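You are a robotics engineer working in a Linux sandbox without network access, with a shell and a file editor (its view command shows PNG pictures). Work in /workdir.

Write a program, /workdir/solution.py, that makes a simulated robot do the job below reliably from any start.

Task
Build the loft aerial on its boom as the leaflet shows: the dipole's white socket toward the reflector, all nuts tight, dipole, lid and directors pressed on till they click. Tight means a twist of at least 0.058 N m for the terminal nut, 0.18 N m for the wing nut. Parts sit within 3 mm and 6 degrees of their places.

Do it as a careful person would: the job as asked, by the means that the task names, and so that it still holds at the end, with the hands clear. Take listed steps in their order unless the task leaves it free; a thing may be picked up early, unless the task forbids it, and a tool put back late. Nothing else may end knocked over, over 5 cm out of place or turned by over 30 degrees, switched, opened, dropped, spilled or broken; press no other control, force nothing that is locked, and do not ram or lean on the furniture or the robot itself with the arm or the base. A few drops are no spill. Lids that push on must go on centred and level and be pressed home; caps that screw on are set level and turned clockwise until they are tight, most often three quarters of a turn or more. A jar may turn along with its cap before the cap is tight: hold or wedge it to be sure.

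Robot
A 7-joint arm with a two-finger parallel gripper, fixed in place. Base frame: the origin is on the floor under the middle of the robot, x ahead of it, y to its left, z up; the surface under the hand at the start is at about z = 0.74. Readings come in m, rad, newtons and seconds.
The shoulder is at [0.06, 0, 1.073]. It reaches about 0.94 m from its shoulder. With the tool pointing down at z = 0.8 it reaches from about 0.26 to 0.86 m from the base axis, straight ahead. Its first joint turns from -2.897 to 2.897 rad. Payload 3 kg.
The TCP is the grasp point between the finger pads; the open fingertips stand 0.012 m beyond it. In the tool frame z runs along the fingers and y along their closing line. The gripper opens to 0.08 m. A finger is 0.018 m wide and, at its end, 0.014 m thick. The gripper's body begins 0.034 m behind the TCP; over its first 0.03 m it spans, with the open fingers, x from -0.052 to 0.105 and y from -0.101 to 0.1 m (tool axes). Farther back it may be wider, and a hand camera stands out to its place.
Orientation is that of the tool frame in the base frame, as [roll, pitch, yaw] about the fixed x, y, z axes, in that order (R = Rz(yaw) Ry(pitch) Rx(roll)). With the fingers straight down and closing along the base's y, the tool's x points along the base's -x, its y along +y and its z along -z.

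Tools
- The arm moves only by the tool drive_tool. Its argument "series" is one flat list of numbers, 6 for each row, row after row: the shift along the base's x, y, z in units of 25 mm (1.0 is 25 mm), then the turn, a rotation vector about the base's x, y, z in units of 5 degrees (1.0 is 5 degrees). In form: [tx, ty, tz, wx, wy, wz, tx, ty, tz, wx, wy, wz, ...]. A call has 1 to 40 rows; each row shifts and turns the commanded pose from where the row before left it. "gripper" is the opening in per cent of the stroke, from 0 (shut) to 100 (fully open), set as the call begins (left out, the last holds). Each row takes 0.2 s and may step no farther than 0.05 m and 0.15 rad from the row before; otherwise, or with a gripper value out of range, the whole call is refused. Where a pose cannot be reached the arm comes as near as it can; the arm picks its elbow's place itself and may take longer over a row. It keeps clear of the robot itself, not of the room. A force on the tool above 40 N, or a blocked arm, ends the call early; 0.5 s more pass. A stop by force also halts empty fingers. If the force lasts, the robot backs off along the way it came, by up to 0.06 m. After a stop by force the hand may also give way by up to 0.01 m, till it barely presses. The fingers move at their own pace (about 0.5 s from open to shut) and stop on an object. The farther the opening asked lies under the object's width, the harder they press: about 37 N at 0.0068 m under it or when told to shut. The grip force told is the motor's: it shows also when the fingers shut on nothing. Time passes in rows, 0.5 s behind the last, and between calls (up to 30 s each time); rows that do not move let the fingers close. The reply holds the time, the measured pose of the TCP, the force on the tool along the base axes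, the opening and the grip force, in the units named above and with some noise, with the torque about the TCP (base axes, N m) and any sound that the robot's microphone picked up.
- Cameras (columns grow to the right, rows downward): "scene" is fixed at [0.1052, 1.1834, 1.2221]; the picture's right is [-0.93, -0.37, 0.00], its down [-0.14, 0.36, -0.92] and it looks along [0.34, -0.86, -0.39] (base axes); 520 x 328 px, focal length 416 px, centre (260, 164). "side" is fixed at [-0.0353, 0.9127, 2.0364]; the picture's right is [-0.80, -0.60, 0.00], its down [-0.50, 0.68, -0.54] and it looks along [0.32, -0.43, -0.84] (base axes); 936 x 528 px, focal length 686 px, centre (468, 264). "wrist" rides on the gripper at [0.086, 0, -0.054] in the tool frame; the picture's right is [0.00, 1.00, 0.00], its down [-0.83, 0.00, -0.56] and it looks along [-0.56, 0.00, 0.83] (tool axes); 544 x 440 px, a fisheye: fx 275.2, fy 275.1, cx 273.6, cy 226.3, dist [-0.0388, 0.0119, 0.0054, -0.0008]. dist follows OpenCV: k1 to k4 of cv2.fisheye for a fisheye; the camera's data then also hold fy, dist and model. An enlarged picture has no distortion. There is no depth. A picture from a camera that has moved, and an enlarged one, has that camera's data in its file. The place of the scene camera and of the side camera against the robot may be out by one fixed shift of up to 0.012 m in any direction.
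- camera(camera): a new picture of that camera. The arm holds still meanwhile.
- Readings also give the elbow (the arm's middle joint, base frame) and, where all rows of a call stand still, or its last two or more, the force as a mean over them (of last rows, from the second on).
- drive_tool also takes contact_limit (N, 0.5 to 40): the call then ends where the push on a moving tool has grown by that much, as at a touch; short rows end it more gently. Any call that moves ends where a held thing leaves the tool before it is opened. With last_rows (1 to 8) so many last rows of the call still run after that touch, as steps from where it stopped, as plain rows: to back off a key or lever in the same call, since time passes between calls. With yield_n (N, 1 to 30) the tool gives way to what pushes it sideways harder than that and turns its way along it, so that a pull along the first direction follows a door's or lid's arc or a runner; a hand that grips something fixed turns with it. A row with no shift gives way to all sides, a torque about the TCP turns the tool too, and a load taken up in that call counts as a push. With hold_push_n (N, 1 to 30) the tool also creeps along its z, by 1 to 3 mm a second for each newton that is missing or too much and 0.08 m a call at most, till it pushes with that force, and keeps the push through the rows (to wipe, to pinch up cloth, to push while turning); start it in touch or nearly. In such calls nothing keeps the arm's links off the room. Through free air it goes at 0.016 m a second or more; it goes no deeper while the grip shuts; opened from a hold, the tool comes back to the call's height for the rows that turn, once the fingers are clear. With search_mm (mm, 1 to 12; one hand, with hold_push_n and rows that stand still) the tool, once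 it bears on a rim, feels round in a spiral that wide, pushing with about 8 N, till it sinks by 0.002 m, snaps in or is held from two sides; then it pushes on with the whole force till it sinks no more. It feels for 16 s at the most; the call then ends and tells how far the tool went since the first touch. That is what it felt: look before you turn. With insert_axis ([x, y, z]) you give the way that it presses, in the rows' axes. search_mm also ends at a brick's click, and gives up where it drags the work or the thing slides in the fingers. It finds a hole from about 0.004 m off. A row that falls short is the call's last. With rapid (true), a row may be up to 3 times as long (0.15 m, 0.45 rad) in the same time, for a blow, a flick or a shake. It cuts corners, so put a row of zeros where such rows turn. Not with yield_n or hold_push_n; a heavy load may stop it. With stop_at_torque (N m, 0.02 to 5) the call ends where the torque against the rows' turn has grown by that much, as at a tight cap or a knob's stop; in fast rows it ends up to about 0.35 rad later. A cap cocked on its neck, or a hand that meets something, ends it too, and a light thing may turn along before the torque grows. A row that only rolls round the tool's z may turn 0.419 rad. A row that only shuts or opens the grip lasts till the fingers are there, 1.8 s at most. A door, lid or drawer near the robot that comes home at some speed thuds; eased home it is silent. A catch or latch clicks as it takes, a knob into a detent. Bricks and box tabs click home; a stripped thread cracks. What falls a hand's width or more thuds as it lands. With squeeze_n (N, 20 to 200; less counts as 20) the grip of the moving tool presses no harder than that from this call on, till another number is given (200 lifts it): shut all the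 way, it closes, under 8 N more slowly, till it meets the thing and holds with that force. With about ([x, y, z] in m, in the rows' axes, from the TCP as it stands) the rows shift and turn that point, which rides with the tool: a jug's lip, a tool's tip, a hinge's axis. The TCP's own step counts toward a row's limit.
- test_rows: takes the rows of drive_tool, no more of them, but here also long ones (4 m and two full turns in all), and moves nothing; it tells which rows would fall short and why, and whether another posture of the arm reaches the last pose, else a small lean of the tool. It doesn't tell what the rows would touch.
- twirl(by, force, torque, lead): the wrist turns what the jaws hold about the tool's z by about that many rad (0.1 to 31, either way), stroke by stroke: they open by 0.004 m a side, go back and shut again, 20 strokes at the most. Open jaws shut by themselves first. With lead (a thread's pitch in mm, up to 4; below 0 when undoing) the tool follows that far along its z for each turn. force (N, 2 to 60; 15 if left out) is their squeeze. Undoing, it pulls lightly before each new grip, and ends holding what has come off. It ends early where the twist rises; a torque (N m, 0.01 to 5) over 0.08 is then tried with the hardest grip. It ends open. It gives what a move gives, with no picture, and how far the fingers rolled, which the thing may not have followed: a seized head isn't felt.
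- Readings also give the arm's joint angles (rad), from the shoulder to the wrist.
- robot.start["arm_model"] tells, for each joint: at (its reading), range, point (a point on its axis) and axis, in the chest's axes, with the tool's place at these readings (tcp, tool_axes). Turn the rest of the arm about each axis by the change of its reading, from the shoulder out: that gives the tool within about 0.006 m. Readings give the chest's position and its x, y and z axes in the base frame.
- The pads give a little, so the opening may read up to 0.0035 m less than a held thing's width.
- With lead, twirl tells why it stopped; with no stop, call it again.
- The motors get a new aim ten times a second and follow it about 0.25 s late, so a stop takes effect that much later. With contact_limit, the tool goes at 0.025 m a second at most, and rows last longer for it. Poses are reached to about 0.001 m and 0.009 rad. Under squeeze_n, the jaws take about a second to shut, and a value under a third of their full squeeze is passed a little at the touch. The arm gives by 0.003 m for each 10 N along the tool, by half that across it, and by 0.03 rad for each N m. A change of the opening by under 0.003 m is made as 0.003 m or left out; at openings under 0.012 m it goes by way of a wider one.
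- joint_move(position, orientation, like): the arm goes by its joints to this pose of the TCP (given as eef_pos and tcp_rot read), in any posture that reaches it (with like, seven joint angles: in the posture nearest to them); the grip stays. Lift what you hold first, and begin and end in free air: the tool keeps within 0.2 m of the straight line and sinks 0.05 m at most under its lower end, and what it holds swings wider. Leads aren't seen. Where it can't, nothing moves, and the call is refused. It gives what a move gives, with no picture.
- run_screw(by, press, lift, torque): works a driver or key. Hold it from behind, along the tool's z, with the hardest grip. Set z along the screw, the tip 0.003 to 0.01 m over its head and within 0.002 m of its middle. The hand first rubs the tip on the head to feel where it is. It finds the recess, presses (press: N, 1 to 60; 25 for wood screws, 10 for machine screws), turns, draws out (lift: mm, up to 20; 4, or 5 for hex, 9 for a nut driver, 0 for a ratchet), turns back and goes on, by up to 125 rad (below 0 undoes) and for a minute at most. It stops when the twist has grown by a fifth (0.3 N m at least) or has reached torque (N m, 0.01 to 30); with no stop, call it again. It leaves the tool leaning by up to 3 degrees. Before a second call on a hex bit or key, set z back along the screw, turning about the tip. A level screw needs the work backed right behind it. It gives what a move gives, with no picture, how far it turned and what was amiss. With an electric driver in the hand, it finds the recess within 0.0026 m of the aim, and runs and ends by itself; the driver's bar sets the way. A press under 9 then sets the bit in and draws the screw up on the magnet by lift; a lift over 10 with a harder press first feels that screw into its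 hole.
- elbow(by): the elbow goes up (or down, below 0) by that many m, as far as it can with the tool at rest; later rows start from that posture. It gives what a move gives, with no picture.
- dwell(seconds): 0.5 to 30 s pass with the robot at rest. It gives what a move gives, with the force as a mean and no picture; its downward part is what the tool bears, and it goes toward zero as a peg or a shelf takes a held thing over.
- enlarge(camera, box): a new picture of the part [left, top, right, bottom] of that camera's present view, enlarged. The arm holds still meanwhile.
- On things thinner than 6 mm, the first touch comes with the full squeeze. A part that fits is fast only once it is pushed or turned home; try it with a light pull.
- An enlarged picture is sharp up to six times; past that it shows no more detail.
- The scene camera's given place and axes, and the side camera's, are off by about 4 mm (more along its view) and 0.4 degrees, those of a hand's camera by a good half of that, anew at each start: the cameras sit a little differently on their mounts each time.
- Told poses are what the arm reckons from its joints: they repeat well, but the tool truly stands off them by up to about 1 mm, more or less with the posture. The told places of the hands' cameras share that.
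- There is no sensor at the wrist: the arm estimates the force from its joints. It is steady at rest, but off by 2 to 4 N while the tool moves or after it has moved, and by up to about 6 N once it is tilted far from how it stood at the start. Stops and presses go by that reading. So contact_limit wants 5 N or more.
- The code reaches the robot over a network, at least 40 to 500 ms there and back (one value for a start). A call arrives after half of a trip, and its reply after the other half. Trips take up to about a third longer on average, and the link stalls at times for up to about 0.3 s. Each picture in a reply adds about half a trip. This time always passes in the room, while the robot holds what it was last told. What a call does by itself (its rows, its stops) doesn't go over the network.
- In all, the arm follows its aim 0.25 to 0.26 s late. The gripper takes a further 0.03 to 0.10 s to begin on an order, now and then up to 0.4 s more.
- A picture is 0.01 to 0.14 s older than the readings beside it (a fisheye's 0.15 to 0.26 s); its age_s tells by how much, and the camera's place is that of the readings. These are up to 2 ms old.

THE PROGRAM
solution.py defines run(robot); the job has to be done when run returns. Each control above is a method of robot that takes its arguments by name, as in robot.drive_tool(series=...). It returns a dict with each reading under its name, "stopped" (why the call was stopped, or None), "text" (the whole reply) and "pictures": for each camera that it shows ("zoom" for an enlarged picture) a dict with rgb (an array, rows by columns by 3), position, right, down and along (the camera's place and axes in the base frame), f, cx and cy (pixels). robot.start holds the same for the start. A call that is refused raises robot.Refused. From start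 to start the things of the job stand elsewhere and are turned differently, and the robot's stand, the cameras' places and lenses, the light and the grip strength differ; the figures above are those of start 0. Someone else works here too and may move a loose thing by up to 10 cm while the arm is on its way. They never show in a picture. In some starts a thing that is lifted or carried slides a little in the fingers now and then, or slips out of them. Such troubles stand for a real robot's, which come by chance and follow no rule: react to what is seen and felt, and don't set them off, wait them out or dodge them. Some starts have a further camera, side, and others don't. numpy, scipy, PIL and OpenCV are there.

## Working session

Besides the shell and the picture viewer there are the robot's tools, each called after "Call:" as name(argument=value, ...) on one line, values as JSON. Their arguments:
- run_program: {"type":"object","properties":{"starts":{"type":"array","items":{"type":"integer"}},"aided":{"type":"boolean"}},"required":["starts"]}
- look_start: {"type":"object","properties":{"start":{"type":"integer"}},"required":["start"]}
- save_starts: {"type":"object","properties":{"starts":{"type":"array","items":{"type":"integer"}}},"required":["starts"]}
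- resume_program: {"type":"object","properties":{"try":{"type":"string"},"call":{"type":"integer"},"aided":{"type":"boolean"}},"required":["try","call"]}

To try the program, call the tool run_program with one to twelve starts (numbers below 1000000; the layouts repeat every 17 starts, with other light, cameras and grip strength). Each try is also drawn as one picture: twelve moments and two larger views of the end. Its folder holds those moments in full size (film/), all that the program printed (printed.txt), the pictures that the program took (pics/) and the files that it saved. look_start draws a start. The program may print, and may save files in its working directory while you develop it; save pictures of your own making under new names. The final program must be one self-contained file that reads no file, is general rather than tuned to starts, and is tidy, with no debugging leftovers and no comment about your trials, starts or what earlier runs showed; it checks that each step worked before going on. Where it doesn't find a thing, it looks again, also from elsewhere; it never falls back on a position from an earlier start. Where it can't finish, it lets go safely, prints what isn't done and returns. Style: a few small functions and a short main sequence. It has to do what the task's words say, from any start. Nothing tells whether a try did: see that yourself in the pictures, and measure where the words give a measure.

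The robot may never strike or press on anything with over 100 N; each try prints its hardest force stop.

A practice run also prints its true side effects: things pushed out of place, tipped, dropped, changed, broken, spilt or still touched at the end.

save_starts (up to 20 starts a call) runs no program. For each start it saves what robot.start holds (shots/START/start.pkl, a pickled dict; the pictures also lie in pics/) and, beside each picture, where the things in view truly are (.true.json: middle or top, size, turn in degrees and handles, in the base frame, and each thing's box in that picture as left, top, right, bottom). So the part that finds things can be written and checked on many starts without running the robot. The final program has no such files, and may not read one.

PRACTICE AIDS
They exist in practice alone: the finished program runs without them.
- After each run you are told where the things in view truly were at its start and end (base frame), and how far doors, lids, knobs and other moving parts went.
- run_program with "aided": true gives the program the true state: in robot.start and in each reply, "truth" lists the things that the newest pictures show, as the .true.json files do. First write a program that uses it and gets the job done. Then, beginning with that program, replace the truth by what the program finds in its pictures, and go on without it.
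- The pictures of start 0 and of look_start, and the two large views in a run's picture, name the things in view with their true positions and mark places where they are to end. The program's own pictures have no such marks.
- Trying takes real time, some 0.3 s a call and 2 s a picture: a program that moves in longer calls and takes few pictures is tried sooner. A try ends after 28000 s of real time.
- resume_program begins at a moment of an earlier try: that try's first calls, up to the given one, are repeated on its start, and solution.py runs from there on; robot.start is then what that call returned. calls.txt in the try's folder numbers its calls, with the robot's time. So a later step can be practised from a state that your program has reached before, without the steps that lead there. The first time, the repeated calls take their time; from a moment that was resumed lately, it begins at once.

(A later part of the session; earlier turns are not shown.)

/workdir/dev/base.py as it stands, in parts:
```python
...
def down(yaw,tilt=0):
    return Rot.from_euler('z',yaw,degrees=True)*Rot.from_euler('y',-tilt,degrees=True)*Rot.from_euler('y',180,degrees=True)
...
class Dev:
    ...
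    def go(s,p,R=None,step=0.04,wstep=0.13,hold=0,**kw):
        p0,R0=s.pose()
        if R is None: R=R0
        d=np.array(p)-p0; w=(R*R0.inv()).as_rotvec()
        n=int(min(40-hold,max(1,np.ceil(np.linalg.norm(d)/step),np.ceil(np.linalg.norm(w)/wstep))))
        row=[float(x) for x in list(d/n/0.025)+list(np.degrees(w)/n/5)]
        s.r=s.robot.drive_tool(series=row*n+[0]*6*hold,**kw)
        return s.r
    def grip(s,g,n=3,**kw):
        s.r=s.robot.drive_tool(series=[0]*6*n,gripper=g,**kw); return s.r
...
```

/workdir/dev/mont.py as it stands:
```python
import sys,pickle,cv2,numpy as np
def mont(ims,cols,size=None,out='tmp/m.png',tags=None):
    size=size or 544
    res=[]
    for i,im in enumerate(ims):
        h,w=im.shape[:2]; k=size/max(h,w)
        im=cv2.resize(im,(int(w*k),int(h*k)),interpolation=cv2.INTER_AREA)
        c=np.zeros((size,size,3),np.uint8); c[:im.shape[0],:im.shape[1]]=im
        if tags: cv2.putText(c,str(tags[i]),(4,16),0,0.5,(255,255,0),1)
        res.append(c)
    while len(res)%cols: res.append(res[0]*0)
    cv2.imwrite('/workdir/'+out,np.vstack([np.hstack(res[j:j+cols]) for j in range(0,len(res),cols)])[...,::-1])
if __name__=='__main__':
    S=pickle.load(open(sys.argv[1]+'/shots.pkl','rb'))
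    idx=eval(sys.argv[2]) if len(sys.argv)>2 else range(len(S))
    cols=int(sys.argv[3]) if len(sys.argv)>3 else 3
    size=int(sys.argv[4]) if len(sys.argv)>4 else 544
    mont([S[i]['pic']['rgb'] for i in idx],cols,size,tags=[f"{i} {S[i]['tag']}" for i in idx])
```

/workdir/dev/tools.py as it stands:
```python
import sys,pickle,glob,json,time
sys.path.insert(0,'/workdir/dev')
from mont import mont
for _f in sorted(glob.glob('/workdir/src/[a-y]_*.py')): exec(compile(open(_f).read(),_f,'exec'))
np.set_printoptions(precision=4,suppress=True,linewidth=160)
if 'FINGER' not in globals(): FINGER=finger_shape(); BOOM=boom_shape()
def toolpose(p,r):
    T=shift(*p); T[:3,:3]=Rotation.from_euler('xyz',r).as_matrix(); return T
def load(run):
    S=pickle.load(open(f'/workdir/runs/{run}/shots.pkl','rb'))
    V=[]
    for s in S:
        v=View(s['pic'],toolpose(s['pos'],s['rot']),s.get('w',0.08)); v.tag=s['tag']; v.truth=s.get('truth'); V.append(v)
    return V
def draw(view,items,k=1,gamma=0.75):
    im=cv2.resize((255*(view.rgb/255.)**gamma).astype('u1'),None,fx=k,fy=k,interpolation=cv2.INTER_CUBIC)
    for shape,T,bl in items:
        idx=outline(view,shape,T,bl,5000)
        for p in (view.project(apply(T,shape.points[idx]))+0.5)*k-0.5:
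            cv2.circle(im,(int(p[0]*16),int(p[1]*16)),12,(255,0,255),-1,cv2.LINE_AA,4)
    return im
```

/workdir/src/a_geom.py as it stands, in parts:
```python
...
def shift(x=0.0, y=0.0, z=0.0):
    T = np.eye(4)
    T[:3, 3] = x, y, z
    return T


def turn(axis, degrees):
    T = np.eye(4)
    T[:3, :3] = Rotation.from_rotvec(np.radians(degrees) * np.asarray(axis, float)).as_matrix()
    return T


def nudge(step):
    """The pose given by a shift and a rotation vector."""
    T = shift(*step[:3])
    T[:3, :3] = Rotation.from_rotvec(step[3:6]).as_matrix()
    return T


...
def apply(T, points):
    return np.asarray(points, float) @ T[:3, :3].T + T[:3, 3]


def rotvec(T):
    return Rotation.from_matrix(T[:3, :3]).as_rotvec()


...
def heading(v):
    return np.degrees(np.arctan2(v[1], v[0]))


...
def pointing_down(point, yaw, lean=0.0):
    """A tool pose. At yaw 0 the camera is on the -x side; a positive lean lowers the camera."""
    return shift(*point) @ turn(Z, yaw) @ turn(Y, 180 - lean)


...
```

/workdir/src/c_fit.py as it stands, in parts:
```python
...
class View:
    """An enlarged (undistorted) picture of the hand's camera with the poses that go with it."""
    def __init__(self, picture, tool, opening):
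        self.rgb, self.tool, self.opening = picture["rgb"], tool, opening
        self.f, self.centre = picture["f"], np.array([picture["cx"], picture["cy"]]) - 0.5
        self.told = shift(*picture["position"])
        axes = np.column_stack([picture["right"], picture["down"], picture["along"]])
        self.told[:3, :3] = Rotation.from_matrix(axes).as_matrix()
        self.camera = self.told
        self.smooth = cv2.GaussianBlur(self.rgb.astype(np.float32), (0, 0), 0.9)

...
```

```bash
cd /workdir; cat > dev/e3.py <<'EOF'
def run(robot):
    import sys
    sys.stdout=open('log.txt','w')
    d=Dev(robot)
    def pr(t): print(t,d.r['time'],d.r['eef_pos'],d.r['tcp_rot'],d.r['joint angles'],d.r.get('mean force'),d.r['stopped'])
    def rel(v,w=(0,0,0),n=1,**kw):
        d.r=robot.drive_tool(series=[x/25/n for x in v].__add__([x/5/n for x in w])*n,**kw); pr(f'{v} {w}')
    d.go([0.42,-0.25,0.85],down(0,0)); pr('go')
    for v in ([0,0,0],[.2,0,0],[.2,0,0],[.2,0,0],[-.6,0,0],[0,.3,0],[0,.3,0],[0,-.6,0],[0,0,-10],[0,0,10],[20,0,0],[-20,0,0],[0,20,0],[0,-20,0]): rel(v)
    for w in ([0.2,0,0],[0.2,0,0],[-.4,0,0],[0,0,.2],[0,0,.2],[0,0,-.4]): rel([0,0,0],w)
    rel([0,0,0],[0,0,90],12); rel([0,0,0],[0,0,-90],12)
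    rel([0,0,-30],n=10); rel([0,0,30],n=10)
    d.grip(0)
    P=np.array([0.42,-0.25,0.81])
    for tilt in (-50,-55,-60,-65):
        d.go(P,down(90,tilt),hold=2); pr('above')
        d.go(P-[0,0,0.07],step=0.002,contact_limit=6); pr(f'touch {tilt}')
        d.go(P)
    d.go([0.42,-0.1,1.0],down(0,0)); pr('back')
    for p,y,t in (([0.3,0.5,1.0],60,0),([0.0,0.7,1.0],90,0),([0.4,0.3,1.0],0,0),([0.42,-0.1,1.0],0,0),([0.42,-0.1,0.9],0,45),([0.42,-0.1,0.9],0,-50),([0.42,-0.1,0.9],-90,-50),([0.42,-0.1,1.0],0,0)):
        d.go(p,down(y,t)); pr(f'{p} {y} {t}')
    r=robot.test_rows(series=[10,0,0,0,0,0, 10,0,0,0,0,0, -20,0,0,0,0,36]); print({k:v for k,v in r.items() if k!='truth'})
    r=robot.test_rows(series=[5,0,0,0,0,0]); print({k:v for k,v in r.items() if k!='truth'})
    d.r=robot.joint_move(position=[0.3,0.5,1.05],orientation=list(down(60,-20).as_euler('xyz')),like=[1.1,0,0,2,0,1,0]); pr('jm'); print(d.r['text'])
    sys.stdout.close(); sys.stdout=sys.__stdout__
EOF
cat dev/base.py dev/e3.py > solution.py
```

```text
(no output)
```

Call:
run_program(starts=[0], aided=true)

```text
start 0: the program ran to its end; ended at 107 s after 50 calls; force stops 0; side effects: none; picture: runs/006_start0/film.png
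truly, at the start (base frame, m): matching board middle [0.544, 0.032, 0.747], turned -45.0 degrees; reflector screen middle [0.462, 0.713, 0.785], turned -107.0 degrees; long director middle [0.391, -0.052, 0.75], turned -16.0 degrees; long director middle [0.733, 0.018, 0.75], turned -90.0 degrees; medium director middle [0.249, -0.042, 0.75], turned 173.0 degrees; medium director middle [0.459, -0.124, 0.754], turned 1.0 degrees; short director middle [0.302, -0.142, 0.754], turned -3.0 degrees; short director middle [0.607, -0.085, 0.754], turned -7.0 degrees; short director middle [0.317, 0.117, 0.75], turned 36.0 degrees; folded dipole middle [0.399, 0.481, 0.758], turned -28.0 degrees; terminal nut middle [0.5, 0.134, 0.747], turned 5.0 degrees; terminal nut middle [0.459, 0.262, 0.747], turned 123.0 degrees; junction lid middle [0.312, 0.272, 0.755], turned -29.0 degrees; wing nut middle [0.534, 0.407, 0.747], turned -113.0 degrees
truly, at the end (base frame, m): matching board middle [0.544, 0.032, 0.747], turned -45.0 degrees; reflector screen middle [0.462, 0.713, 0.785], turned -107.0 degrees; long director middle [0.391, -0.052, 0.75], turned -16.0 degrees; long director middle [0.733, 0.018, 0.75], turned -90.0 degrees; medium director middle [0.249, -0.042, 0.75], turned 173.0 degrees; medium director middle [0.459, -0.124, 0.754], turned 1.0 degrees; short director middle [0.302, -0.142, 0.754], turned -3.0 degrees; short director middle [0.607, -0.085, 0.754], turned -7.0 degrees; short director middle [0.317, 0.117, 0.75], turned 36.0 degrees; folded dipole middle [0.399, 0.481, 0.758], turned -28.0 degrees; terminal nut middle [0.5, 0.134, 0.747], turned 5.0 degrees; terminal nut middle [0.459, 0.262, 0.747], turned 123.0 degrees; junction lid middle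 [0.312, 0.272, 0.755], turned -29.0 degrees; wing nut middle [0.534, 0.407, 0.747], turned -113.0 degrees
```

```bash
cd /workdir; cut -c1-700 runs/006_start0/log.txt | sed 's/stopped in row.*got/STOP/'
```

```text
go 1.8 [0.4201, -0.2499, 0.8496] [3.14, 0.0, -3.141] [-0.173, 0.14, -0.41, 2.602, 0.143, 0.417, -0.71] None None
[0, 0, 0] (0, 0, 0) 2.7 [0.4202, -0.2499, 0.8495] [-3.141, 0.0, -3.141] [-0.171, 0.14, -0.412, 2.604, 0.14, 0.412, -0.707] [-1.57, -0.16, 1.55] None
[0.2, 0, 0] (0, 0, 0) 3.5 [0.4202, -0.2499, 0.8496] [-3.141, 0.0, -3.141] [-0.171, 0.14, -0.412, 2.604, 0.14, 0.414, -0.707] None None
[0.2, 0, 0] (0, 0, 0) 4.4 [0.4202, -0.2499, 0.8496] [-3.141, 0.0, -3.141] [-0.171, 0.14, -0.412, 2.604, 0.14, 0.414, -0.707] None None
[0.2, 0, 0] (0, 0, 0) 5.3 [0.4209, -0.2498, 0.8495] [-3.141, 0.0, -3.141] [-0.169, 0.141, -0.412, 2.602, 0.14, 0.414, -0.707] None None
[-0.6, 0, 0] (0, 0, 0) 6.1 [0.4208, -0.2499, 0.8497] [-3.141, 0.0, -3.141] [-0.169, 0.14, -0.412, 2.602, 0.14, 0.414, -0.707] None None
[0, 0.3, 0] (0, 0, 0) 7.0 [0.4208, -0.2499, 0.8496] [-3.141, 0.0, -3.141] [-0.169, 0.141, -0.412, 2.602, 0.14, 0.414, -0.707] None None
[0, 0.3, 0] (0, 0, 0) 7.9 [0.4204, -0.249, 0.8498] [-3.141, 0.0, -3.141] [-0.169, 0.138, -0.412, 2.606, 0.138, 0.412, -0.703] None None
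[0, -0.6, 0] (0, 0, 0) 8.7 [0.4208, -0.2499, 0.8495] [-3.141, 0.0, -3.141] [-0.171, 0.141, -0.412, 2.602, 0.14, 0.414, -0.707] None None
[0, 0, -10] (0, 0, 0) 9.6 [0.42, -0.2499, 0.8397] [-3.141, 0.0, -3.141] [-0.18, 0.171, -0.396, 2.601, 0.176, 0.387, -0.735] None None
[0, 0, 10] (0, 0, 0) 10.4 [0.4201, -0.25, 0.8495] [-3.141, 0.0, -3.141] [-0.171, 0.14, -0.412, 2.604, 0.141, 0.412, -0.709] None None
[20, 0, 0] (0, 0, 0) 11.3 [0.4407, -0.2499, 0.8494] [-3.141, -0.002, -3.141] [-0.164, 0.178, -0.393, 2.546, 0.161, 0.435, -0.696] None None
[-20, 0, 0] (0, 0, 0) 12.2 [0.4206, -0.25, 0.8494] [-3.141, 0.002, -3.141] [-0.173, 0.14, -0.408, 2.604, 0.141, 0.412, -0.709] None None
[0, 20, 0] (0, 0, 0) 13.1 [0.4204, -0.2298, 0.8497] [-3.14, 0.002, -3.141] [-0.143, 0.113, -0.403, 2.641, 0.112, 0.398, -0.648] None None
[0, -20, 0] (0, 0, 0) 13.9 [0.4202, -0.2497, 0.8498] [3.14, 0.0, -3.141] [-0.176, 0.14, -0.407, 2.602, 0.141, 0.415, -0.709] None None
[0, 0, 0] [0.2, 0, 0] 14.8 [0.4201, -0.2502, 0.8497] [-3.141, 0.0, -3.141] [-0.175, 0.14, -0.408, 2.602, 0.14, 0.414, -0.707] None None
[0, 0, 0] [0.2, 0, 0] 15.7 [0.4202, -0.2505, 0.8497] [3.133, -0.003, -3.141] [-0.18, 0.141, -0.405, 2.597, 0.148, 0.424, -0.716] None None
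[0, 0, 0] [-0.4, 0, 0] 16.5 [0.4203, -0.2504, 0.8498] [3.141, 0.002, 3.141] [-0.176, 0.14, -0.408, 2.602, 0.14, 0.414, -0.707] None None
[0, 0, 0] [0, 0, 0.2] 17.4 [0.4202, -0.2504, 0.8497] [3.141, 0.0, 3.141] [-0.176, 0.14, -0.408, 2.602, 0.14, 0.414, -0.707] None None
[0, 0, 0] [0, 0, 0.2] 18.3 [0.4202, -0.2504, 0.8497] [-3.142, 0.0, -3.133] [-0.176, 0.14, -0.407, 2.602, 0.138, 0.414, -0.716] None None
[0, 0, 0] [0, 0, -0.4] 19.2 [0.4202, -0.2503, 0.8497] [-3.142, 0.0, -3.142] [-0.176, 0.14, -0.408, 2.602, 0.14, 0.414, -0.707] None None
[0, 0, 0] [0, 0, 90] 22.2 [0.4204, -0.25, 0.8496] [3.14, -0.003, -1.571] [-0.37, 0.131, -0.223, 2.604, 0.065, 0.408, -2.22] None None
[0, 0, 0] [0, 0, -90] 25.3 [0.4203, -0.2503, 0.8497] [3.14, 0.0, 3.136] [-0.202, 0.138, -0.382, 2.602, 0.129, 0.415, -0.695] None None
[0, 0, -30] (0, 0, 0) 28.0 [0.4202, -0.2503, 0.8195] [3.14, 0.0, 3.14] [-0.237, 0.234, -0.328, 2.59, 0.229, 0.339, -0.771] None None
[0, 0, 30] (0, 0, 0) 30.6 [0.4202, -0.25, 0.8499] [3.14, 0.0, -3.141] [-0.206, 0.138, -0.38, 2.602, 0.127, 0.415, -0.698] None None
above 36.1 [0.4209, -0.2498, 0.8105] [-3.136, -0.871, -1.573] [0.33, 0.401, -0.735, 2.55, -1.637, 0.548, -0.337] [-0.28, -1.37, 1.19] None
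touch -50 42.8 [0.42, -0.2501, 0.7546] [-3.137, -0.871, -1.574] [0.274, 0.606, -0.653, 2.459, -1.705, 0.487, -0.152] None STOP
above 45.2 [0.4203, -0.2503, 0.8107] [3.136, -0.964, -1.565] [0.36, 0.426, -0.712, 2.55, -1.641, 0.646, -0.286] [-0.6, -1.41, 0.91] None
touch -55 51.5 [0.4202, -0.2501, 0.7571] [3.136, -0.962, -1.566] [0.307, 0.621, -0.635, 2.464, -1.679, 0.588, -0.133] None STOP
above 53.8 [0.4208, -0.2497, 0.8105] [-3.141, -1.05, -1.569] [0.386, 0.459, -0.689, 2.546, -1.639, 0.733, -0.232] [-1.44, -0.56, 1.84] None
touch -60 59.7 [0.4201, -0.2501, 0.7627] [3.14, -1.047, -1.569] [0.339, 0.63, -0.621, 2.471, -1.66, 0.682, -0.11] None STOP
above 62.0 [0.4199, -0.2503, 0.8101] [-3.133, -1.136, -1.577] [0.41, 0.497, -0.668, 2.541, -1.634, 0.813, -0.183] [-0.46, -1.99, 1.17] None
touch -65 67.4 [0.4199, -0.2507, 0.7681] [-3.135, -1.135, -1.576] [0.368, 0.646, -0.607, 2.473, -1.637, 0.773, -0.089] None STOP
back 72.2 [0.42, -0.1004, 1.0012] [3.14, 0.002, 3.138] [0.347, -0.536, -0.632, 2.704, -0.386, 0.922, 0.03] None None
[0.3, 0.5, 1.0] 60 0 76.8 [0.3003, 0.4995, 0.9991] [3.14, -0.003, -2.094] [1.112, 0.101, 0.009, 2.136, 0.002, 0.908, 0.073] None None
[0.0, 0.7, 1.0] 90 0 79.4 [0.0001, 0.6994, 1.0008] [-3.141, -0.001, -1.569] [1.484, 0.548, 0.22, 1.485, -0.127, 1.124, 0.154] None None
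[0.4, 0.3, 1.0] 0 0 83.9 [0.4002, 0.302, 0.9987] [-3.138, 0.0, 3.141] [0.963, -0.183, -0.236, 2.475, -0.061, 0.85, 0.771] None None
[0.42, -0.1, 1.0] 0 0 86.9 [0.4194, -0.1006, 0.9995] [3.138, 0.0, -3.138] [0.478, -0.59, -0.764, 2.697, -0.487, 0.955, 0.099] None None
[0.42, -0.1, 0.9] 0 45 91.5 [0.4209, -0.0992, 0.8999] [-3.142, 0.784, 3.142] [-1.014, -0.304, 0.86, 2.871, 2.423, 0.438, -2.429] None None
[0.42, -0.1, 0.9] 0 -50 94.8 [0.42, -0.1011, 0.9004] [-3.137, -0.864, 3.137] [-1.168, 0.522, 1.012, 2.169, -0.442, 1.632, 0.188] None None
[0.42, -0.1, 0.9] -90 -50 98.0 [0.4197, -0.0998, 0.8998] [3.142, -0.876, 1.565] [-1.609, 0.182, 1.028, 2.52, 0.628, 1.14, 0.574] None None
[0.42, -0.1, 1.0] 0 0 101.5 [0.4199, -0.0994, 1.0008] [-3.136, -0.003, -3.133] [-1.157, -0.675, 0.892, 2.683, 0.602, 1.018, -0.744] None None
{'stopped': None, 'text': 'would fall short: row 2, 3 (row 2: joint 1 at its end (1 is at the shoulder); short by 0.079 m and 0.0 rad; another posture of the arm reaches the last pose)', 'would fall short': 'row 2, 3 (row 2: joint 1 at its end (1 is at the shoulder); short by 0.079 m and 0.0 rad; another posture of the arm reaches the last pose)', 'pictures': {}}
{'stopped': None, 'text': 'every row is in reach', 'every row is in reach': '', 'pictures': {}}
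jm 107.0 [0.3, 0.5006, 1.0497] [3.142, -0.351, -2.096] [1.086, 0.255, 0.031, 1.742, 0.017, 1.494, 0.068] None None
time: 107.0
eef_pos: [0.3, 0.5006, 1.0497]
tcp_rot: [3.142, -0.351, -2.096]
contact_force: [-1.1, -1.8, 0.8]
wrist_torque: [0.24, -0.02, 0.03]
gripper_width: 0.0
grip_force: 28.6
joint angles: [1.086, 0.255, 0.031, 1.742, 0.017, 1.494, 0.068]
elbow: [0.1321, 0.1419, 1.3581]
chest position: [-0.0001, -0.0001, 1.073]
chest axes: [[1.0, 0.0, 0.0], [0.0, 1.0, 0.0], [0.0, 0.0, 1.0]]
```

```bash
cd /workdir; cat > src/d_arm.py <<'EOF'


# ---------------------------------------------------------------- the arm

class Kinematics:
    """Works on many postures at once; poses are in the base frame."""

    def __init__(self, start):
        model = start["arm_model"]
        chest = np.array(start["chest position"])
        self.at, self.axes = np.array(model["at"]), np.array(model["axis"])
        self.axes /= np.linalg.norm(self.axes, axis=1, keepdims=True)
        self.low, self.high = np.array(model["range"]).T
        self.points = np.array(model["point"]) + chest
        self.tool = told_pose(start)
        self.cross = np.cross(np.eye(3), self.axes[:, None])

    def forward(self, q):
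        """Tool poses, and each joint's axis and a point on it."""
        R, p, axes, points = np.tile(np.eye(3), (len(q), 1, 1)), np.zeros((len(q), 3)), [], []
        for angle, axis, point, K in zip((q - self.at).T[:, :, None, None], self.axes, self.points, self.cross):
            axes.append(R @ axis)
            points.append(R @ point + p)
            R = R @ (np.eye(3) + np.sin(angle) * K + (1 - np.cos(angle)) * (K @ K))
            p = points[-1] - R @ point
        T = np.tile(np.eye(4), (len(q), 1, 1))
        T[:, :3, :3], T[:, :3, 3] = R, p
        return T @ self.tool, np.stack(axes, 1), np.stack(points, 1)

    def solve(self, goals, q, steps, ease=0.0):
        """Moves postures q toward the goals by least joint motion, as the arm itself does; with
        ease, also toward an upright elbow and the middle of the ranges. Tells which arrived."""
        q = np.array(q, float)
        for step in range(steps + 1):
            T, axes, points = self.forward(q)
            spin = Rotation.from_matrix(goals[:, :3, :3] @ T[:, :3, :3].transpose(0, 2, 1)).as_rotvec()
            error = np.hstack([goals[:, :3, 3] - T[:, :3, 3], 0.3 * spin])
            if step == steps:
                return q, np.linalg.norm(error, axis=1) < 1.5 * MM
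            J = np.concatenate([np.cross(axes, T[:, None, :3, 3] - points), 0.3 * axes], 2)
            drift = -ease * (step < steps - 5) * self.strain_slope(q)
            wanted = error - np.einsum("nji,nj->ni", J, drift)
            move = J @ np.linalg.solve(J.transpose(0, 2, 1) @ J + 1e-4 * np.eye(6), wanted[:, :, None])
            move = move[:, :, 0] + drift
            q += move / np.maximum(1, np.abs(move).max(1, keepdims=True) / 0.4)
            q = np.clip(q, self.low + 0.03, self.high - 0.03)

    def strain_slope(self, q):
        spent = (2 * q - self.low - self.high) / (self.high - self.low)
        return 2 * spent ** 7 + q * (0, 0, 0.6, 0, 0.1, 0, 0)

    def postures(self, goals):
        """An easy posture for each goal, and whether it reaches it."""
        bearing = np.arctan2(goals[:, 1, 3], goals[:, 0, 3] - self.points[0, 0])
        q = np.outer(bearing, np.eye(7)[0]) + (0, 0.3, 0, 2.0, 0, 0.9, 0)
        q[:, 6] = bearing - np.arctan2(-goals[:, 0, 1], goals[:, 1, 1])
        middle = (self.low[6] + self.high[6]) / 2
        q[:, 6] = np.clip((q[:, 6] - middle + np.pi) % (2 * np.pi) - np.pi + middle, self.low[6], self.high[6])
        return self.solve(goals, q, 30, ease=0.3)


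def told_pose(reading):
    T = shift(*reading["eef_pos"])
    T[:3, :3] = Rotation.from_euler("xyz", reading["tcp_rot"]).as_matrix()
    return T


def between(A, B, step=0.04, degrees=7.0):
    """Poses on the straight way from A (left out) to B."""
    distance, angle = gap(A, B)
    count = int(max(1, np.ceil(distance / step), np.ceil(angle / degrees)))
    way = np.r_[B[:3, 3] - A[:3, 3], rotvec(B @ inv(A))]
    return [shift(*(A[:3, 3] + k * way[:3])) @ nudge(np.r_[0, 0, 0, k * way[3:]]) @ shift(*-A[:3, 3]) @ A
            for k in np.arange(1, count + 1) / count]


class Arm:
    """The robot's calls in terms of poses."""

    def __init__(self, robot):
        self.robot, self.reading = robot, robot.start
        self.kinematics = Kinematics(robot.start)
        self.aim = self.tool
        self.lens = robot.start["pictures"]["wrist"]
        self.told_mount = inv(self.tool) @ camera_pose(self.lens)
        self.correction = np.eye(4)

    tool = property(lambda self: told_pose(self.reading))
    joints = property(lambda self: np.array(self.reading["joint angles"]))
    opening = property(lambda self: self.reading["gripper_width"])
    mount = property(lambda self: self.told_mount @ self.correction)

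    def call(self, name, **arguments):
        self.reading = getattr(self.robot, name)(**arguments)
        self.aim = self.tool
        return self.reading

    def drive(self, poses, rest=0, **options):
        """Runs rows through the poses, then rows that stand still. True if nothing stopped it."""
        poses = [self.aim] + list(poses)
        rows = [np.r_[(b - a)[:3, 3] / 0.025, np.degrees(rotvec(b @ inv(a))) / 5] for a, b in zip(poses, poses[1:])]
        rows += [np.zeros(6)] * rest
        for first in range(0, len(rows), 40):
            reading = self.call("drive_tool", series=np.ravel(rows[first:first + 40]).tolist(), **options)
            if reading["stopped"] or "out of reach" in reading["text"]:
                return False
        if gap(self.tool, poses[-1])[0] < 1.5 * MM:
            self.aim = poses[-1]
        return True

    def move(self, *goals, step=0.04, degrees=7.0, **options):
        stops = (self.aim,) + goals
        return self.drive([T for a, b in zip(stops, stops[1:]) for T in between(a, b, step, degrees)], **options)

    def settle(self, goal, within=0.35 * MM):
        """Goes to a nearby pose and trims away what the joints' coarse steps leave over."""
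        self.move(goal, step=0.01, rest=1)
        for _ in range(3):
            error = goal[:3, 3] - self.tool[:3, 3]
            if np.linalg.norm(error[:2]) < within and abs(error[2]) < 2 * within:
                break
            self.move(shift(*0.7 * error) @ self.aim, rest=1)
            self.aim = goal

    def grip(self, opening, **options):
        self.drive([], rest=4, gripper=float(np.clip(opening / 0.08 * 100, 0, 100)), **options)

    def swing(self, goal, posture):
        """Goes by the joints, to the posture nearest to the one given."""
        self.call("joint_move", position=goal[:3, 3].tolist(), like=posture.tolist(),
                  orientation=Rotation.from_matrix(goal[:3, :3]).as_euler("xyz").tolist())

    def picture(self, box):
        zoom = self.robot.enlarge(camera="wrist", box=[int(v) for v in box])["pictures"]["zoom"]
        view = View(zoom, camera_pose(zoom) @ inv(self.told_mount), self.opening)
        view.camera = view.told @ self.correction
        return view

    def look(self, points, margin=0.01):
        """An enlarged picture that takes in the points."""
        q = apply(inv(self.tool @ self.mount), np.atleast_2d(points))
        off_axis = np.hypot(q[:, 0], q[:, 1]) + 1e-9
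        angle = np.arctan2(off_axis, q[:, 2])
        radius = self.lens["f"] * angle * np.polyval(np.r_[self.lens["dist"][::-1], 1], angle ** 2)
        pixels = q[:, :2] * (radius / off_axis)[:, None] + (self.lens["cx"], self.lens["cy"])
        low, high = pixels.min(0), pixels.max(0)
        half = np.maximum((high - low) / 2 + margin * self.lens["f"] / np.linalg.norm(q, axis=1).mean(), 40)
        size = np.array(self.lens["rgb"].shape[1::-1])
        middle = np.clip((low + high) / 2, 80, size - 80)
        return self.picture(np.r_[np.maximum(middle - half, 30), np.minimum(middle + half, size - 30)])


def camera_pose(picture):
    T = shift(*picture["position"])
    T[:3, :3] = Rotation.from_matrix(np.column_stack([picture[k] for k in ("right", "down", "along")])).as_matrix()
    return T
EOF
python3 - <<'EOF'
s=open('/workdir/src/c_fit.py').read()
s=s.replace('''        self.told = shift(*picture["position"])
        axes = np.column_stack([picture["right"], picture["down"], picture["along"]])
        self.told[:3, :3] = Rotation.from_matrix(axes).as_matrix()
        self.camera = self.told
''','''        self.camera = self.told = camera_pose(picture)
''')
open('/workdir/src/c_fit.py','w').write(s)
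EOF
cat > dev/t_ik.py <<'EOF'
exec(open('/workdir/dev/tools.py').read())
st=pickle.load(open('shots/0/start.pkl','rb')); K=Kinematics(st)
q=np.array([[1.484, 0.548, 0.22, 1.485, -0.127, 1.124, 0.154],[-1.014, -0.304, 0.86, 2.871, 2.423, 0.438, -2.429],[0.368, 0.646, -0.607, 2.473, -1.637, 0.773, -0.089]])
print(K.forward(q)[0][:,:3,3])
G=np.array([pointing_down((0.3,0.5,1.0),60),pointing_down((0.42,-0.1,0.9),0,45),pointing_down((0.42,-0.25,0.76),90,-50),pointing_down((0.5,0.3,0.76),-90,0),pointing_down((0.85,0.3,0.76),0,30)]*40)
t=time.time(); q,ok=K.postures(G); print(q[:5],ok[:5],time.time()-t)
for i in range(17):
    d=pickle.load(open(f'shots/{i}/start.pkl','rb')); o=[]
    for c in ('scene','side'):
        p=d['pictures'][c]; o.append((p['position']+p['along']*(0.74-p['position'][2])/p['along'][2])[:2].round(2))
    L=json.load(open(f'shots/{i}/pics/000_side.true.json'))['things']; print(i,*o,np.mean([t['centre'][:2] for t in L],0).round(2),end=' | ')
EOF
python3 dev/t_ik.py
```

```text
[[-0.0011  0.699   1.0012]
 [ 0.4212 -0.0998  0.9008]
 [ 0.4202 -0.2502  0.7681]]
[[ 1.1185  0.1003  0.0041  2.1365  0.0002  0.9042  0.076 ]
 [ 1.236  -0.7018 -1.6292  3.0069  0.3412 -0.546  -1.0142]
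 [-0.2582  0.4666 -0.144   2.4836 -1.7909  0.7516 -0.2309]
 [ 1.2412  0.6689 -0.5661  2.1902  0.7803  0.4909  1.6326]
 [ 0.4346  1.27   -0.1108  1.0056 -0.2679  0.3988  0.6507]] [ True False  True  True  True] 0.02638411521911621
0 [0.53 0.12] [0.46 0.25] [0.45 0.14] | 1 [0.63 0.38] [0.35 0.43] [0.4 0.4] | 2 [0.42 0.45] [0.24 0.45] [0.41 0.46] | 3 [0.42 0.46] [0.45 0.38] [0.4  0.37] | 4 [0.46 0.42] [0.38 0.47] [0.34 0.44] | 5 [0.95 0.31] [0.38 0.42] [0.39 0.39] | 6 [ 0.89 -0.25] [0.56 0.  ] [ 0.54 -0.04] | 7 [0.58 0.28] [0.49 0.34] [0.58 0.2 ] | 8 [0.72 0.56] [0.51 0.5 ] [0.34 0.44] | 9 [0.59 0.04] [0.42 0.1 ] [0.5  0.02] | 10 [0.43 0.49] [0.27 0.47] [0.36 0.39] | 11 [ 0.51 -0.4 ] [ 0.4  -0.04] [ 0.46 -0.34] | 12 [0.65 0.41] [0.34 0.42] [0.47 0.28] | 13 [0.75 0.04] [0.68 0.1 ] [0.69 0.05] | 14 [0.5  0.45] [0.49 0.37] [0.41 0.37] | 15 [0.56 0.15] [0.56 0.09] [0.59 0.1 ] | 16 [0.59 0.18] [0.39 0.28] [0.43 0.18] | 
```

```bash
cd /workdir; cat > dev/build.sh <<'EOF'
#!/bin/bash
# build.sh main.py : joins the sources and a main part into solution.py
cd /workdir; cat src/[a-y]_*.py "$@" > solution.py; python3 -m py_compile solution.py && wc -l solution.py
EOF
chmod +x dev/build.sh; cat > dev/e4.py <<'EOF'

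import pickle
def run(robot):
    arm=Arm(robot); out=[]
    p=robot.start['pictures']['scene']; c=p['position']+p['along']*(0.74-p['position'][2])/p['along'][2]
    for d in (0,30,-25):
        a=heading(c)+d
        G=pointing_down(apply(turn(Z,a),(0.58,0,1.22)),a,-19)
        q,ok=arm.kinematics.postures(G[None]); arm.swing(G,q[0]); arm.drive([],rest=1)
        r=robot.enlarge(camera='wrist',box=[70,30,474,300])
        out.append(dict(pic=r['pictures']['zoom'],pos=r['eef_pos'],rot=r['tcp_rot'],tag='over'))
    pickle.dump(out,open('shots.pkl','wb'))
EOF
dev/build.sh dev/e4.py
```

```text
471 solution.py
```

Call:
run_program(starts=[103,106,108,113,115,109], aided=true)

```text
start 103: the program crashed; ended at 3 s after 3 calls; force stops 0; side effects: none; picture: runs/007_start103/film.png
truly, at the start (base frame, m): matching board middle [0.354, 0.51, 0.747], turned -43.0 degrees; reflector screen middle [0.107, 0.833, 0.785], turned 136.0 degrees; long director middle [0.54, 0.386, 0.75], turned 156.0 degrees; long director middle [0.695, 0.307, 0.754], turned 51.0 degrees; medium director middle [0.559, 0.245, 0.75], turned -46.0 degrees; medium director middle [0.702, 0.45, 0.75], turned -142.0 degrees; short director middle [0.468, 0.114, 0.754], turned 60.0 degrees; short director middle [0.63, 0.173, 0.75], turned 62.0 degrees; short director middle [0.296, 0.388, 0.75], turned -90.0 degrees; folded dipole middle [0.166, 0.715, 0.758], turned 126.0 degrees; terminal nut middle [0.378, 0.212, 0.747], turned -96.0 degrees; terminal nut middle [0.289, 0.267, 0.747], turned 10.0 degrees; junction lid middle [0.29, 0.61, 0.755], turned -176.0 degrees; wing nut middle [0.101, 0.451, 0.747], turned 52.0 degrees
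truly, at the end (base frame, m): matching board middle [0.354, 0.51, 0.747], turned -43.0 degrees; reflector screen middle [0.107, 0.833, 0.785], turned 136.0 degrees; long director middle [0.54, 0.386, 0.75], turned 156.0 degrees; long director middle [0.695, 0.307, 0.754], turned 51.0 degrees; medium director middle [0.559, 0.245, 0.75], turned -46.0 degrees; medium director middle [0.702, 0.45, 0.75], turned -142.0 degrees; short director middle [0.468, 0.114, 0.754], turned 60.0 degrees; short director middle [0.63, 0.173, 0.75], turned 62.0 degrees; short director middle [0.296, 0.388, 0.75], turned -90.0 degrees; folded dipole middle [0.166, 0.715, 0.758], turned 126.0 degrees; terminal nut middle [0.378, 0.212, 0.747], turned -96.0 degrees; terminal nut middle [0.289, 0.267, 0.747], turned 10.0 degrees; junction lid middle [0.29, 0.61, 0.755], turned -176.0 degrees; wing nut middle [0.101, 0.451, 0.747], turned 52.0 degrees
Traceback (most recent call last):
  File "solution.py", line 470, in run
    out.append(dict(pic=r['pictures']['zoom'],pos=r['eef_pos'],rot=r['tcp_rot'],tag='over'))
                                                  ~^^^^^^^^^^^
KeyError: 'eef_pos'

start 106: the program crashed; ended at 4 s after 3 calls; force stops 0; side effects: none; picture: runs/007_start106/film.png
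truly, at the start (base frame, m): matching board middle [0.407, 0.509, 0.747], turned -69.0 degrees; reflector screen middle [-0.04, 0.802, 0.785], turned 144.0 degrees; long director middle [0.596, 0.267, 0.754], turned 69.0 degrees; long director middle [0.471, 0.131, 0.75], turned -135.0 degrees; medium director middle [0.315, 0.267, 0.75], turned 37.0 degrees; medium director middle [0.567, 0.174, 0.75], turned 50.0 degrees; short director middle [0.43, 0.328, 0.754], turned 77.0 degrees; short director middle [0.677, 0.495, 0.75], turned -153.0 degrees; short director middle [0.351, 0.544, 0.75], turned 132.0 degrees; folded dipole middle [0.267, 0.691, 0.758], turned -125.0 degrees; terminal nut middle [0.202, 0.381, 0.747], turned -176.0 degrees; terminal nut middle [0.251, 0.527, 0.747], turned 94.0 degrees; junction lid middle [0.282, 0.411, 0.755], turned -154.0 degrees; wing nut middle [0.021, 0.587, 0.747], turned -161.0 degrees
truly, at the end (base frame, m): matching board middle [0.407, 0.509, 0.747], turned -69.0 degrees; reflector screen middle [-0.04, 0.802, 0.785], turned 144.0 degrees; long director middle [0.596, 0.267, 0.754], turned 69.0 degrees; long director middle [0.471, 0.131, 0.75], turned -135.0 degrees; medium director middle [0.315, 0.267, 0.75], turned 37.0 degrees; medium director middle [0.567, 0.174, 0.75], turned 50.0 degrees; short director middle [0.43, 0.328, 0.754], turned 77.0 degrees; short director middle [0.677, 0.495, 0.75], turned -153.0 degrees; short director middle [0.351, 0.544, 0.75], turned 132.0 degrees; folded dipole middle [0.267, 0.691, 0.758], turned -125.0 degrees; terminal nut middle [0.202, 0.381, 0.747], turned -176.0 degrees; terminal nut middle [0.251, 0.527, 0.747], turned 94.0 degrees; junction lid middle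 [0.282, 0.411, 0.755], turned -154.0 degrees; wing nut middle [0.021, 0.587, 0.747], turned -161.0 degrees
Traceback (most recent call last):
  File "solution.py", line 470, in run
    out.append(dict(pic=r['pictures']['zoom'],pos=r['eef_pos'],rot=r['tcp_rot'],tag='over'))
                                                  ~^^^^^^^^^^^
KeyError: 'eef_pos'

start 108: the program crashed; ended at 4 s after 3 calls; force stops 0; side effects: none; picture: runs/007_start108/film.png
truly, at the start (base frame, m): matching board middle [0.415, 0.031, 0.747], turned -98.0 degrees; reflector screen middle [0.648, 0.531, 0.785], turned -98.0 degrees; long director middle [0.649, 0.047, 0.75], turned 31.0 degrees; long director middle [0.628, -0.316, 0.75], turned 1.0 degrees; medium director middle [0.4, -0.368, 0.75], turned 178.0 degrees; medium director middle [0.516, -0.321, 0.75], turned -3.0 degrees; short director middle [0.459, -0.331, 0.754], turned -2.0 degrees; short director middle [0.784, -0.221, 0.75], turned -124.0 degrees; short director middle [0.407, -0.175, 0.75], turned 176.0 degrees; folded dipole middle [0.644, 0.267, 0.758], turned 27.0 degrees; terminal nut middle [0.48, -0.124, 0.747], turned 121.0 degrees; terminal nut middle [0.651, -0.127, 0.747], turned -93.0 degrees; junction lid middle [0.429, 0.131, 0.755], turned 138.0 degrees; wing nut middle [0.474, 0.382, 0.747], turned 58.0 degrees
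truly, at the end (base frame, m): matching board middle [0.415, 0.031, 0.747], turned -98.0 degrees; reflector screen middle [0.648, 0.531, 0.785], turned -98.0 degrees; long director middle [0.649, 0.047, 0.75], turned 31.0 degrees; long director middle [0.628, -0.316, 0.75], turned 1.0 degrees; medium director middle [0.4, -0.368, 0.75], turned 178.0 degrees; medium director middle [0.516, -0.321, 0.75], turned -3.0 degrees; short director middle [0.459, -0.331, 0.754], turned -2.0 degrees; short director middle [0.784, -0.221, 0.75], turned -124.0 degrees; short director middle [0.407, -0.175, 0.75], turned 176.0 degrees; folded dipole middle [0.644, 0.267, 0.758], turned 27.0 degrees; terminal nut middle [0.48, -0.124, 0.747], turned 121.0 degrees; terminal nut middle [0.651, -0.127, 0.747], turned -93.0 degrees; junction lid middle [0.429, 0.131, 0.755], turned 138.0 degrees; wing nut middle [0.474, 0.382, 0.747], turned 58.0 degrees
Traceback (most recent call last):
  File "solution.py", line 470, in run
    out.append(dict(pic=r['pictures']['zoom'],pos=r['eef_pos'],rot=r['tcp_rot'],tag='over'))
                                                  ~^^^^^^^^^^^
KeyError: 'eef_pos'

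start 113: the program crashed; ended at 3 s after 3 calls; force stops 0; side effects: none; picture: runs/007_start113/film.png
truly, at the start (base frame, m): matching board middle [0.382, -0.485, 0.747], turned 139.0 degrees; reflector screen middle [0.361, 0.279, 0.785], turned -134.0 degrees; long director middle [0.477, -0.572, 0.754], turned 4.0 degrees; long director middle [0.662, -0.618, 0.75], turned -93.0 degrees; medium director middle [0.302, -0.52, 0.754], turned -5.0 degrees; medium director middle [0.531, -0.506, 0.75], turned 180.0 degrees; short director middle [0.387, -0.625, 0.75], turned -140.0 degrees; short director middle [0.363, -0.303, 0.75], turned -66.0 degrees; short director middle [0.647, -0.4, 0.75], turned 118.0 degrees; folded dipole middle [0.495, -0.089, 0.758], turned 164.0 degrees; terminal nut middle [0.515, -0.259, 0.747], turned 132.0 degrees; terminal nut middle [0.402, -0.409, 0.747], turned -128.0 degrees; junction lid middle [0.604, -0.256, 0.755], turned -10.0 degrees; wing nut middle [0.335, 0.013, 0.747], turned -111.0 degrees; aerial leaflet middle [0.77, -0.106, 0.873], turned -96.0 degrees
truly, at the end (base frame, m): matching board middle [0.382, -0.485, 0.747], turned 139.0 degrees; reflector screen middle [0.361, 0.279, 0.785], turned -134.0 degrees; long director middle [0.477, -0.572, 0.754], turned 4.0 degrees; long director middle [0.662, -0.618, 0.75], turned -93.0 degrees; medium director middle [0.302, -0.52, 0.754], turned -5.0 degrees; medium director middle [0.531, -0.506, 0.75], turned 180.0 degrees; short director middle [0.387, -0.625, 0.75], turned -140.0 degrees; short director middle [0.363, -0.303, 0.75], turned -66.0 degrees; short director middle [0.647, -0.4, 0.75], turned 118.0 degrees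; folded dipole middle [0.495, -0.089, 0.758], turned 164.0 degrees; terminal nut middle [0.515, -0.259, 0.747], turned 132.0 degrees; terminal nut middle [0.402, -0.409, 0.747], turned -128.0 degrees; junction lid middle [0.604, -0.256, 0.755], turned -10.0 degrees; wing nut middle [0.335, 0.013, 0.747], turned -111.0 degrees
Traceback (most recent call last):
  File "solution.py", line 470, in run
    out.append(dict(pic=r['pictures']['zoom'],pos=r['eef_pos'],rot=r['tcp_rot'],tag='over'))
                                                  ~^^^^^^^^^^^
KeyError: 'eef_pos'

start 115: the program crashed; ended at 4 s after 3 calls; force stops 0; side effects: none; picture: runs/007_start115/film.png
truly, at the start (base frame, m): matching board middle [0.64, 0.139, 0.747], turned -116.0 degrees; reflector screen middle [0.721, 0.631, 0.785], turned 112.0 degrees; long director middle [0.656, 0.012, 0.75], turned 34.0 degrees; long director middle [0.891, -0.323, 0.75], turned 162.0 degrees; medium director middle [0.553, -0.255, 0.75], turned -176.0 degrees; medium director middle [0.786, -0.307, 0.75], turned -157.0 degrees; short director middle [0.605, -0.19, 0.754], turned 0.0 degrees; short director middle [0.781, 0.118, 0.75], turned -158.0 degrees; short director middle [0.721, -0.12, 0.75], turned -106.0 degrees; folded dipole middle [0.714, 0.447, 0.758], turned 81.0 degrees; terminal nut middle [0.818, 0.244, 0.747], turned -174.0 degrees; terminal nut middle [0.674, -0.233, 0.747], turned -171.0 degrees; junction lid middle [0.611, 0.252, 0.755], turned 147.0 degrees; wing nut middle [0.536, 0.28, 0.747], turned -10.0 degrees
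truly, at the end (base frame, m): matching board middle [0.64, 0.139, 0.747], turned -116.0 degrees; reflector screen middle [0.721, 0.631, 0.785], turned 112.0 degrees; long director middle [0.656, 0.012, 0.75], turned 34.0 degrees; long director middle [0.891, -0.323, 0.75], turned 162.0 degrees; medium director middle [0.553, -0.255, 0.75], turned -176.0 degrees; medium director middle [0.786, -0.307, 0.75], turned -157.0 degrees; short director middle [0.605, -0.19, 0.754], turned 0.0 degrees; short director middle [0.781, 0.118, 0.75], turned -158.0 degrees; short director middle [0.721, -0.12, 0.75], turned -106.0 degrees; folded dipole middle [0.714, 0.447, 0.758], turned 81.0 degrees; terminal nut middle [0.818, 0.244, 0.747], turned -174.0 degrees; terminal nut middle [0.674, -0.233, 0.747], turned -171.0 degrees; junction lid middle [0.611, 0.252, 0.755], turned 147.0 degrees; wing nut middle [0.536, 0.28, 0.747], turned -10.0 degrees
Traceback (most recent call last):
  File "solution.py", line 470, in run
    out.append(dict(pic=r['pictures']['zoom'],pos=r['eef_pos'],rot=r['tcp_rot'],tag='over'))
                                                  ~^^^^^^^^^^^
KeyError: 'eef_pos'

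start 109: the program crashed; ended at 3 s after 3 calls; force stops 0; side effects: none; picture: runs/007_start109/film.png
truly, at the start (base frame, m): matching board middle [0.442, 0.209, 0.747], turned -156.0 degrees; reflector screen middle [0.271, 0.706, 0.785], turned -21.0 degrees; long director middle [0.556, 0.014, 0.75], turned -140.0 degrees; long director middle [0.664, 0.223, 0.75], turned -131.0 degrees; medium director middle [0.593, -0.105, 0.75], turned 41.0 degrees; medium director middle [0.755, 0.003, 0.75], turned 33.0 degrees; short director middle [0.71, -0.054, 0.75], turned -144.0 degrees; short director middle [0.813, 0.034, 0.75], turned 46.0 degrees; short director middle [0.541, 0.174, 0.75], turned -39.0 degrees; folded dipole middle [0.268, 0.481, 0.758], turned 130.0 degrees; terminal nut middle [0.821, 0.157, 0.747], turned 109.0 degrees; terminal nut middle [0.581, 0.316, 0.747], turned -81.0 degrees; junction lid middle [0.463, 0.325, 0.755], turned -85.0 degrees; wing nut middle [0.449, 0.041, 0.747], turned 159.0 degrees; aerial leaflet middle [0.711, 0.422, 0.873], turned -45.0 degrees
truly, at the end (base frame, m): matching board middle [0.442, 0.209, 0.747], turned -156.0 degrees; reflector screen middle [0.271, 0.706, 0.785], turned -21.0 degrees; long director middle [0.556, 0.014, 0.75], turned -140.0 degrees; long director middle [0.664, 0.223, 0.75], turned -131.0 degrees; medium director middle [0.593, -0.105, 0.75], turned 41.0 degrees; medium director middle [0.755, 0.003, 0.75], turned 33.0 degrees; short director middle [0.71, -0.054, 0.75], turned -144.0 degrees; short director middle [0.813, 0.034, 0.75], turned 46.0 degrees; short director middle [0.541, 0.174, 0.75], turned -39.0 degrees; folded dipole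 middle [0.268, 0.481, 0.758], turned 130.0 degrees; terminal nut middle [0.821, 0.157, 0.747], turned 109.0 degrees; terminal nut middle [0.581, 0.316, 0.747], turned -81.0 degrees; junction lid middle [0.463, 0.325, 0.755], turned -85.0 degrees; wing nut middle [0.449, 0.041, 0.747], turned 159.0 degrees
Traceback (most recent call last):
  File "solution.py", line 470, in run
    out.append(dict(pic=r['pictures']['zoom'],pos=r['eef_pos'],rot=r['tcp_rot'],tag='over'))
                                                  ~^^^^^^^^^^^
KeyError: 'eef_pos'
```

```bash
cd /workdir; sed -i "s/pos=r\['eef_pos'\],rot=r\['tcp_rot'\]/pos=arm.reading['eef_pos'],rot=arm.reading['tcp_rot']/" dev/e4.py; dev/build.sh dev/e4.py
```

```text
471 solution.py
```

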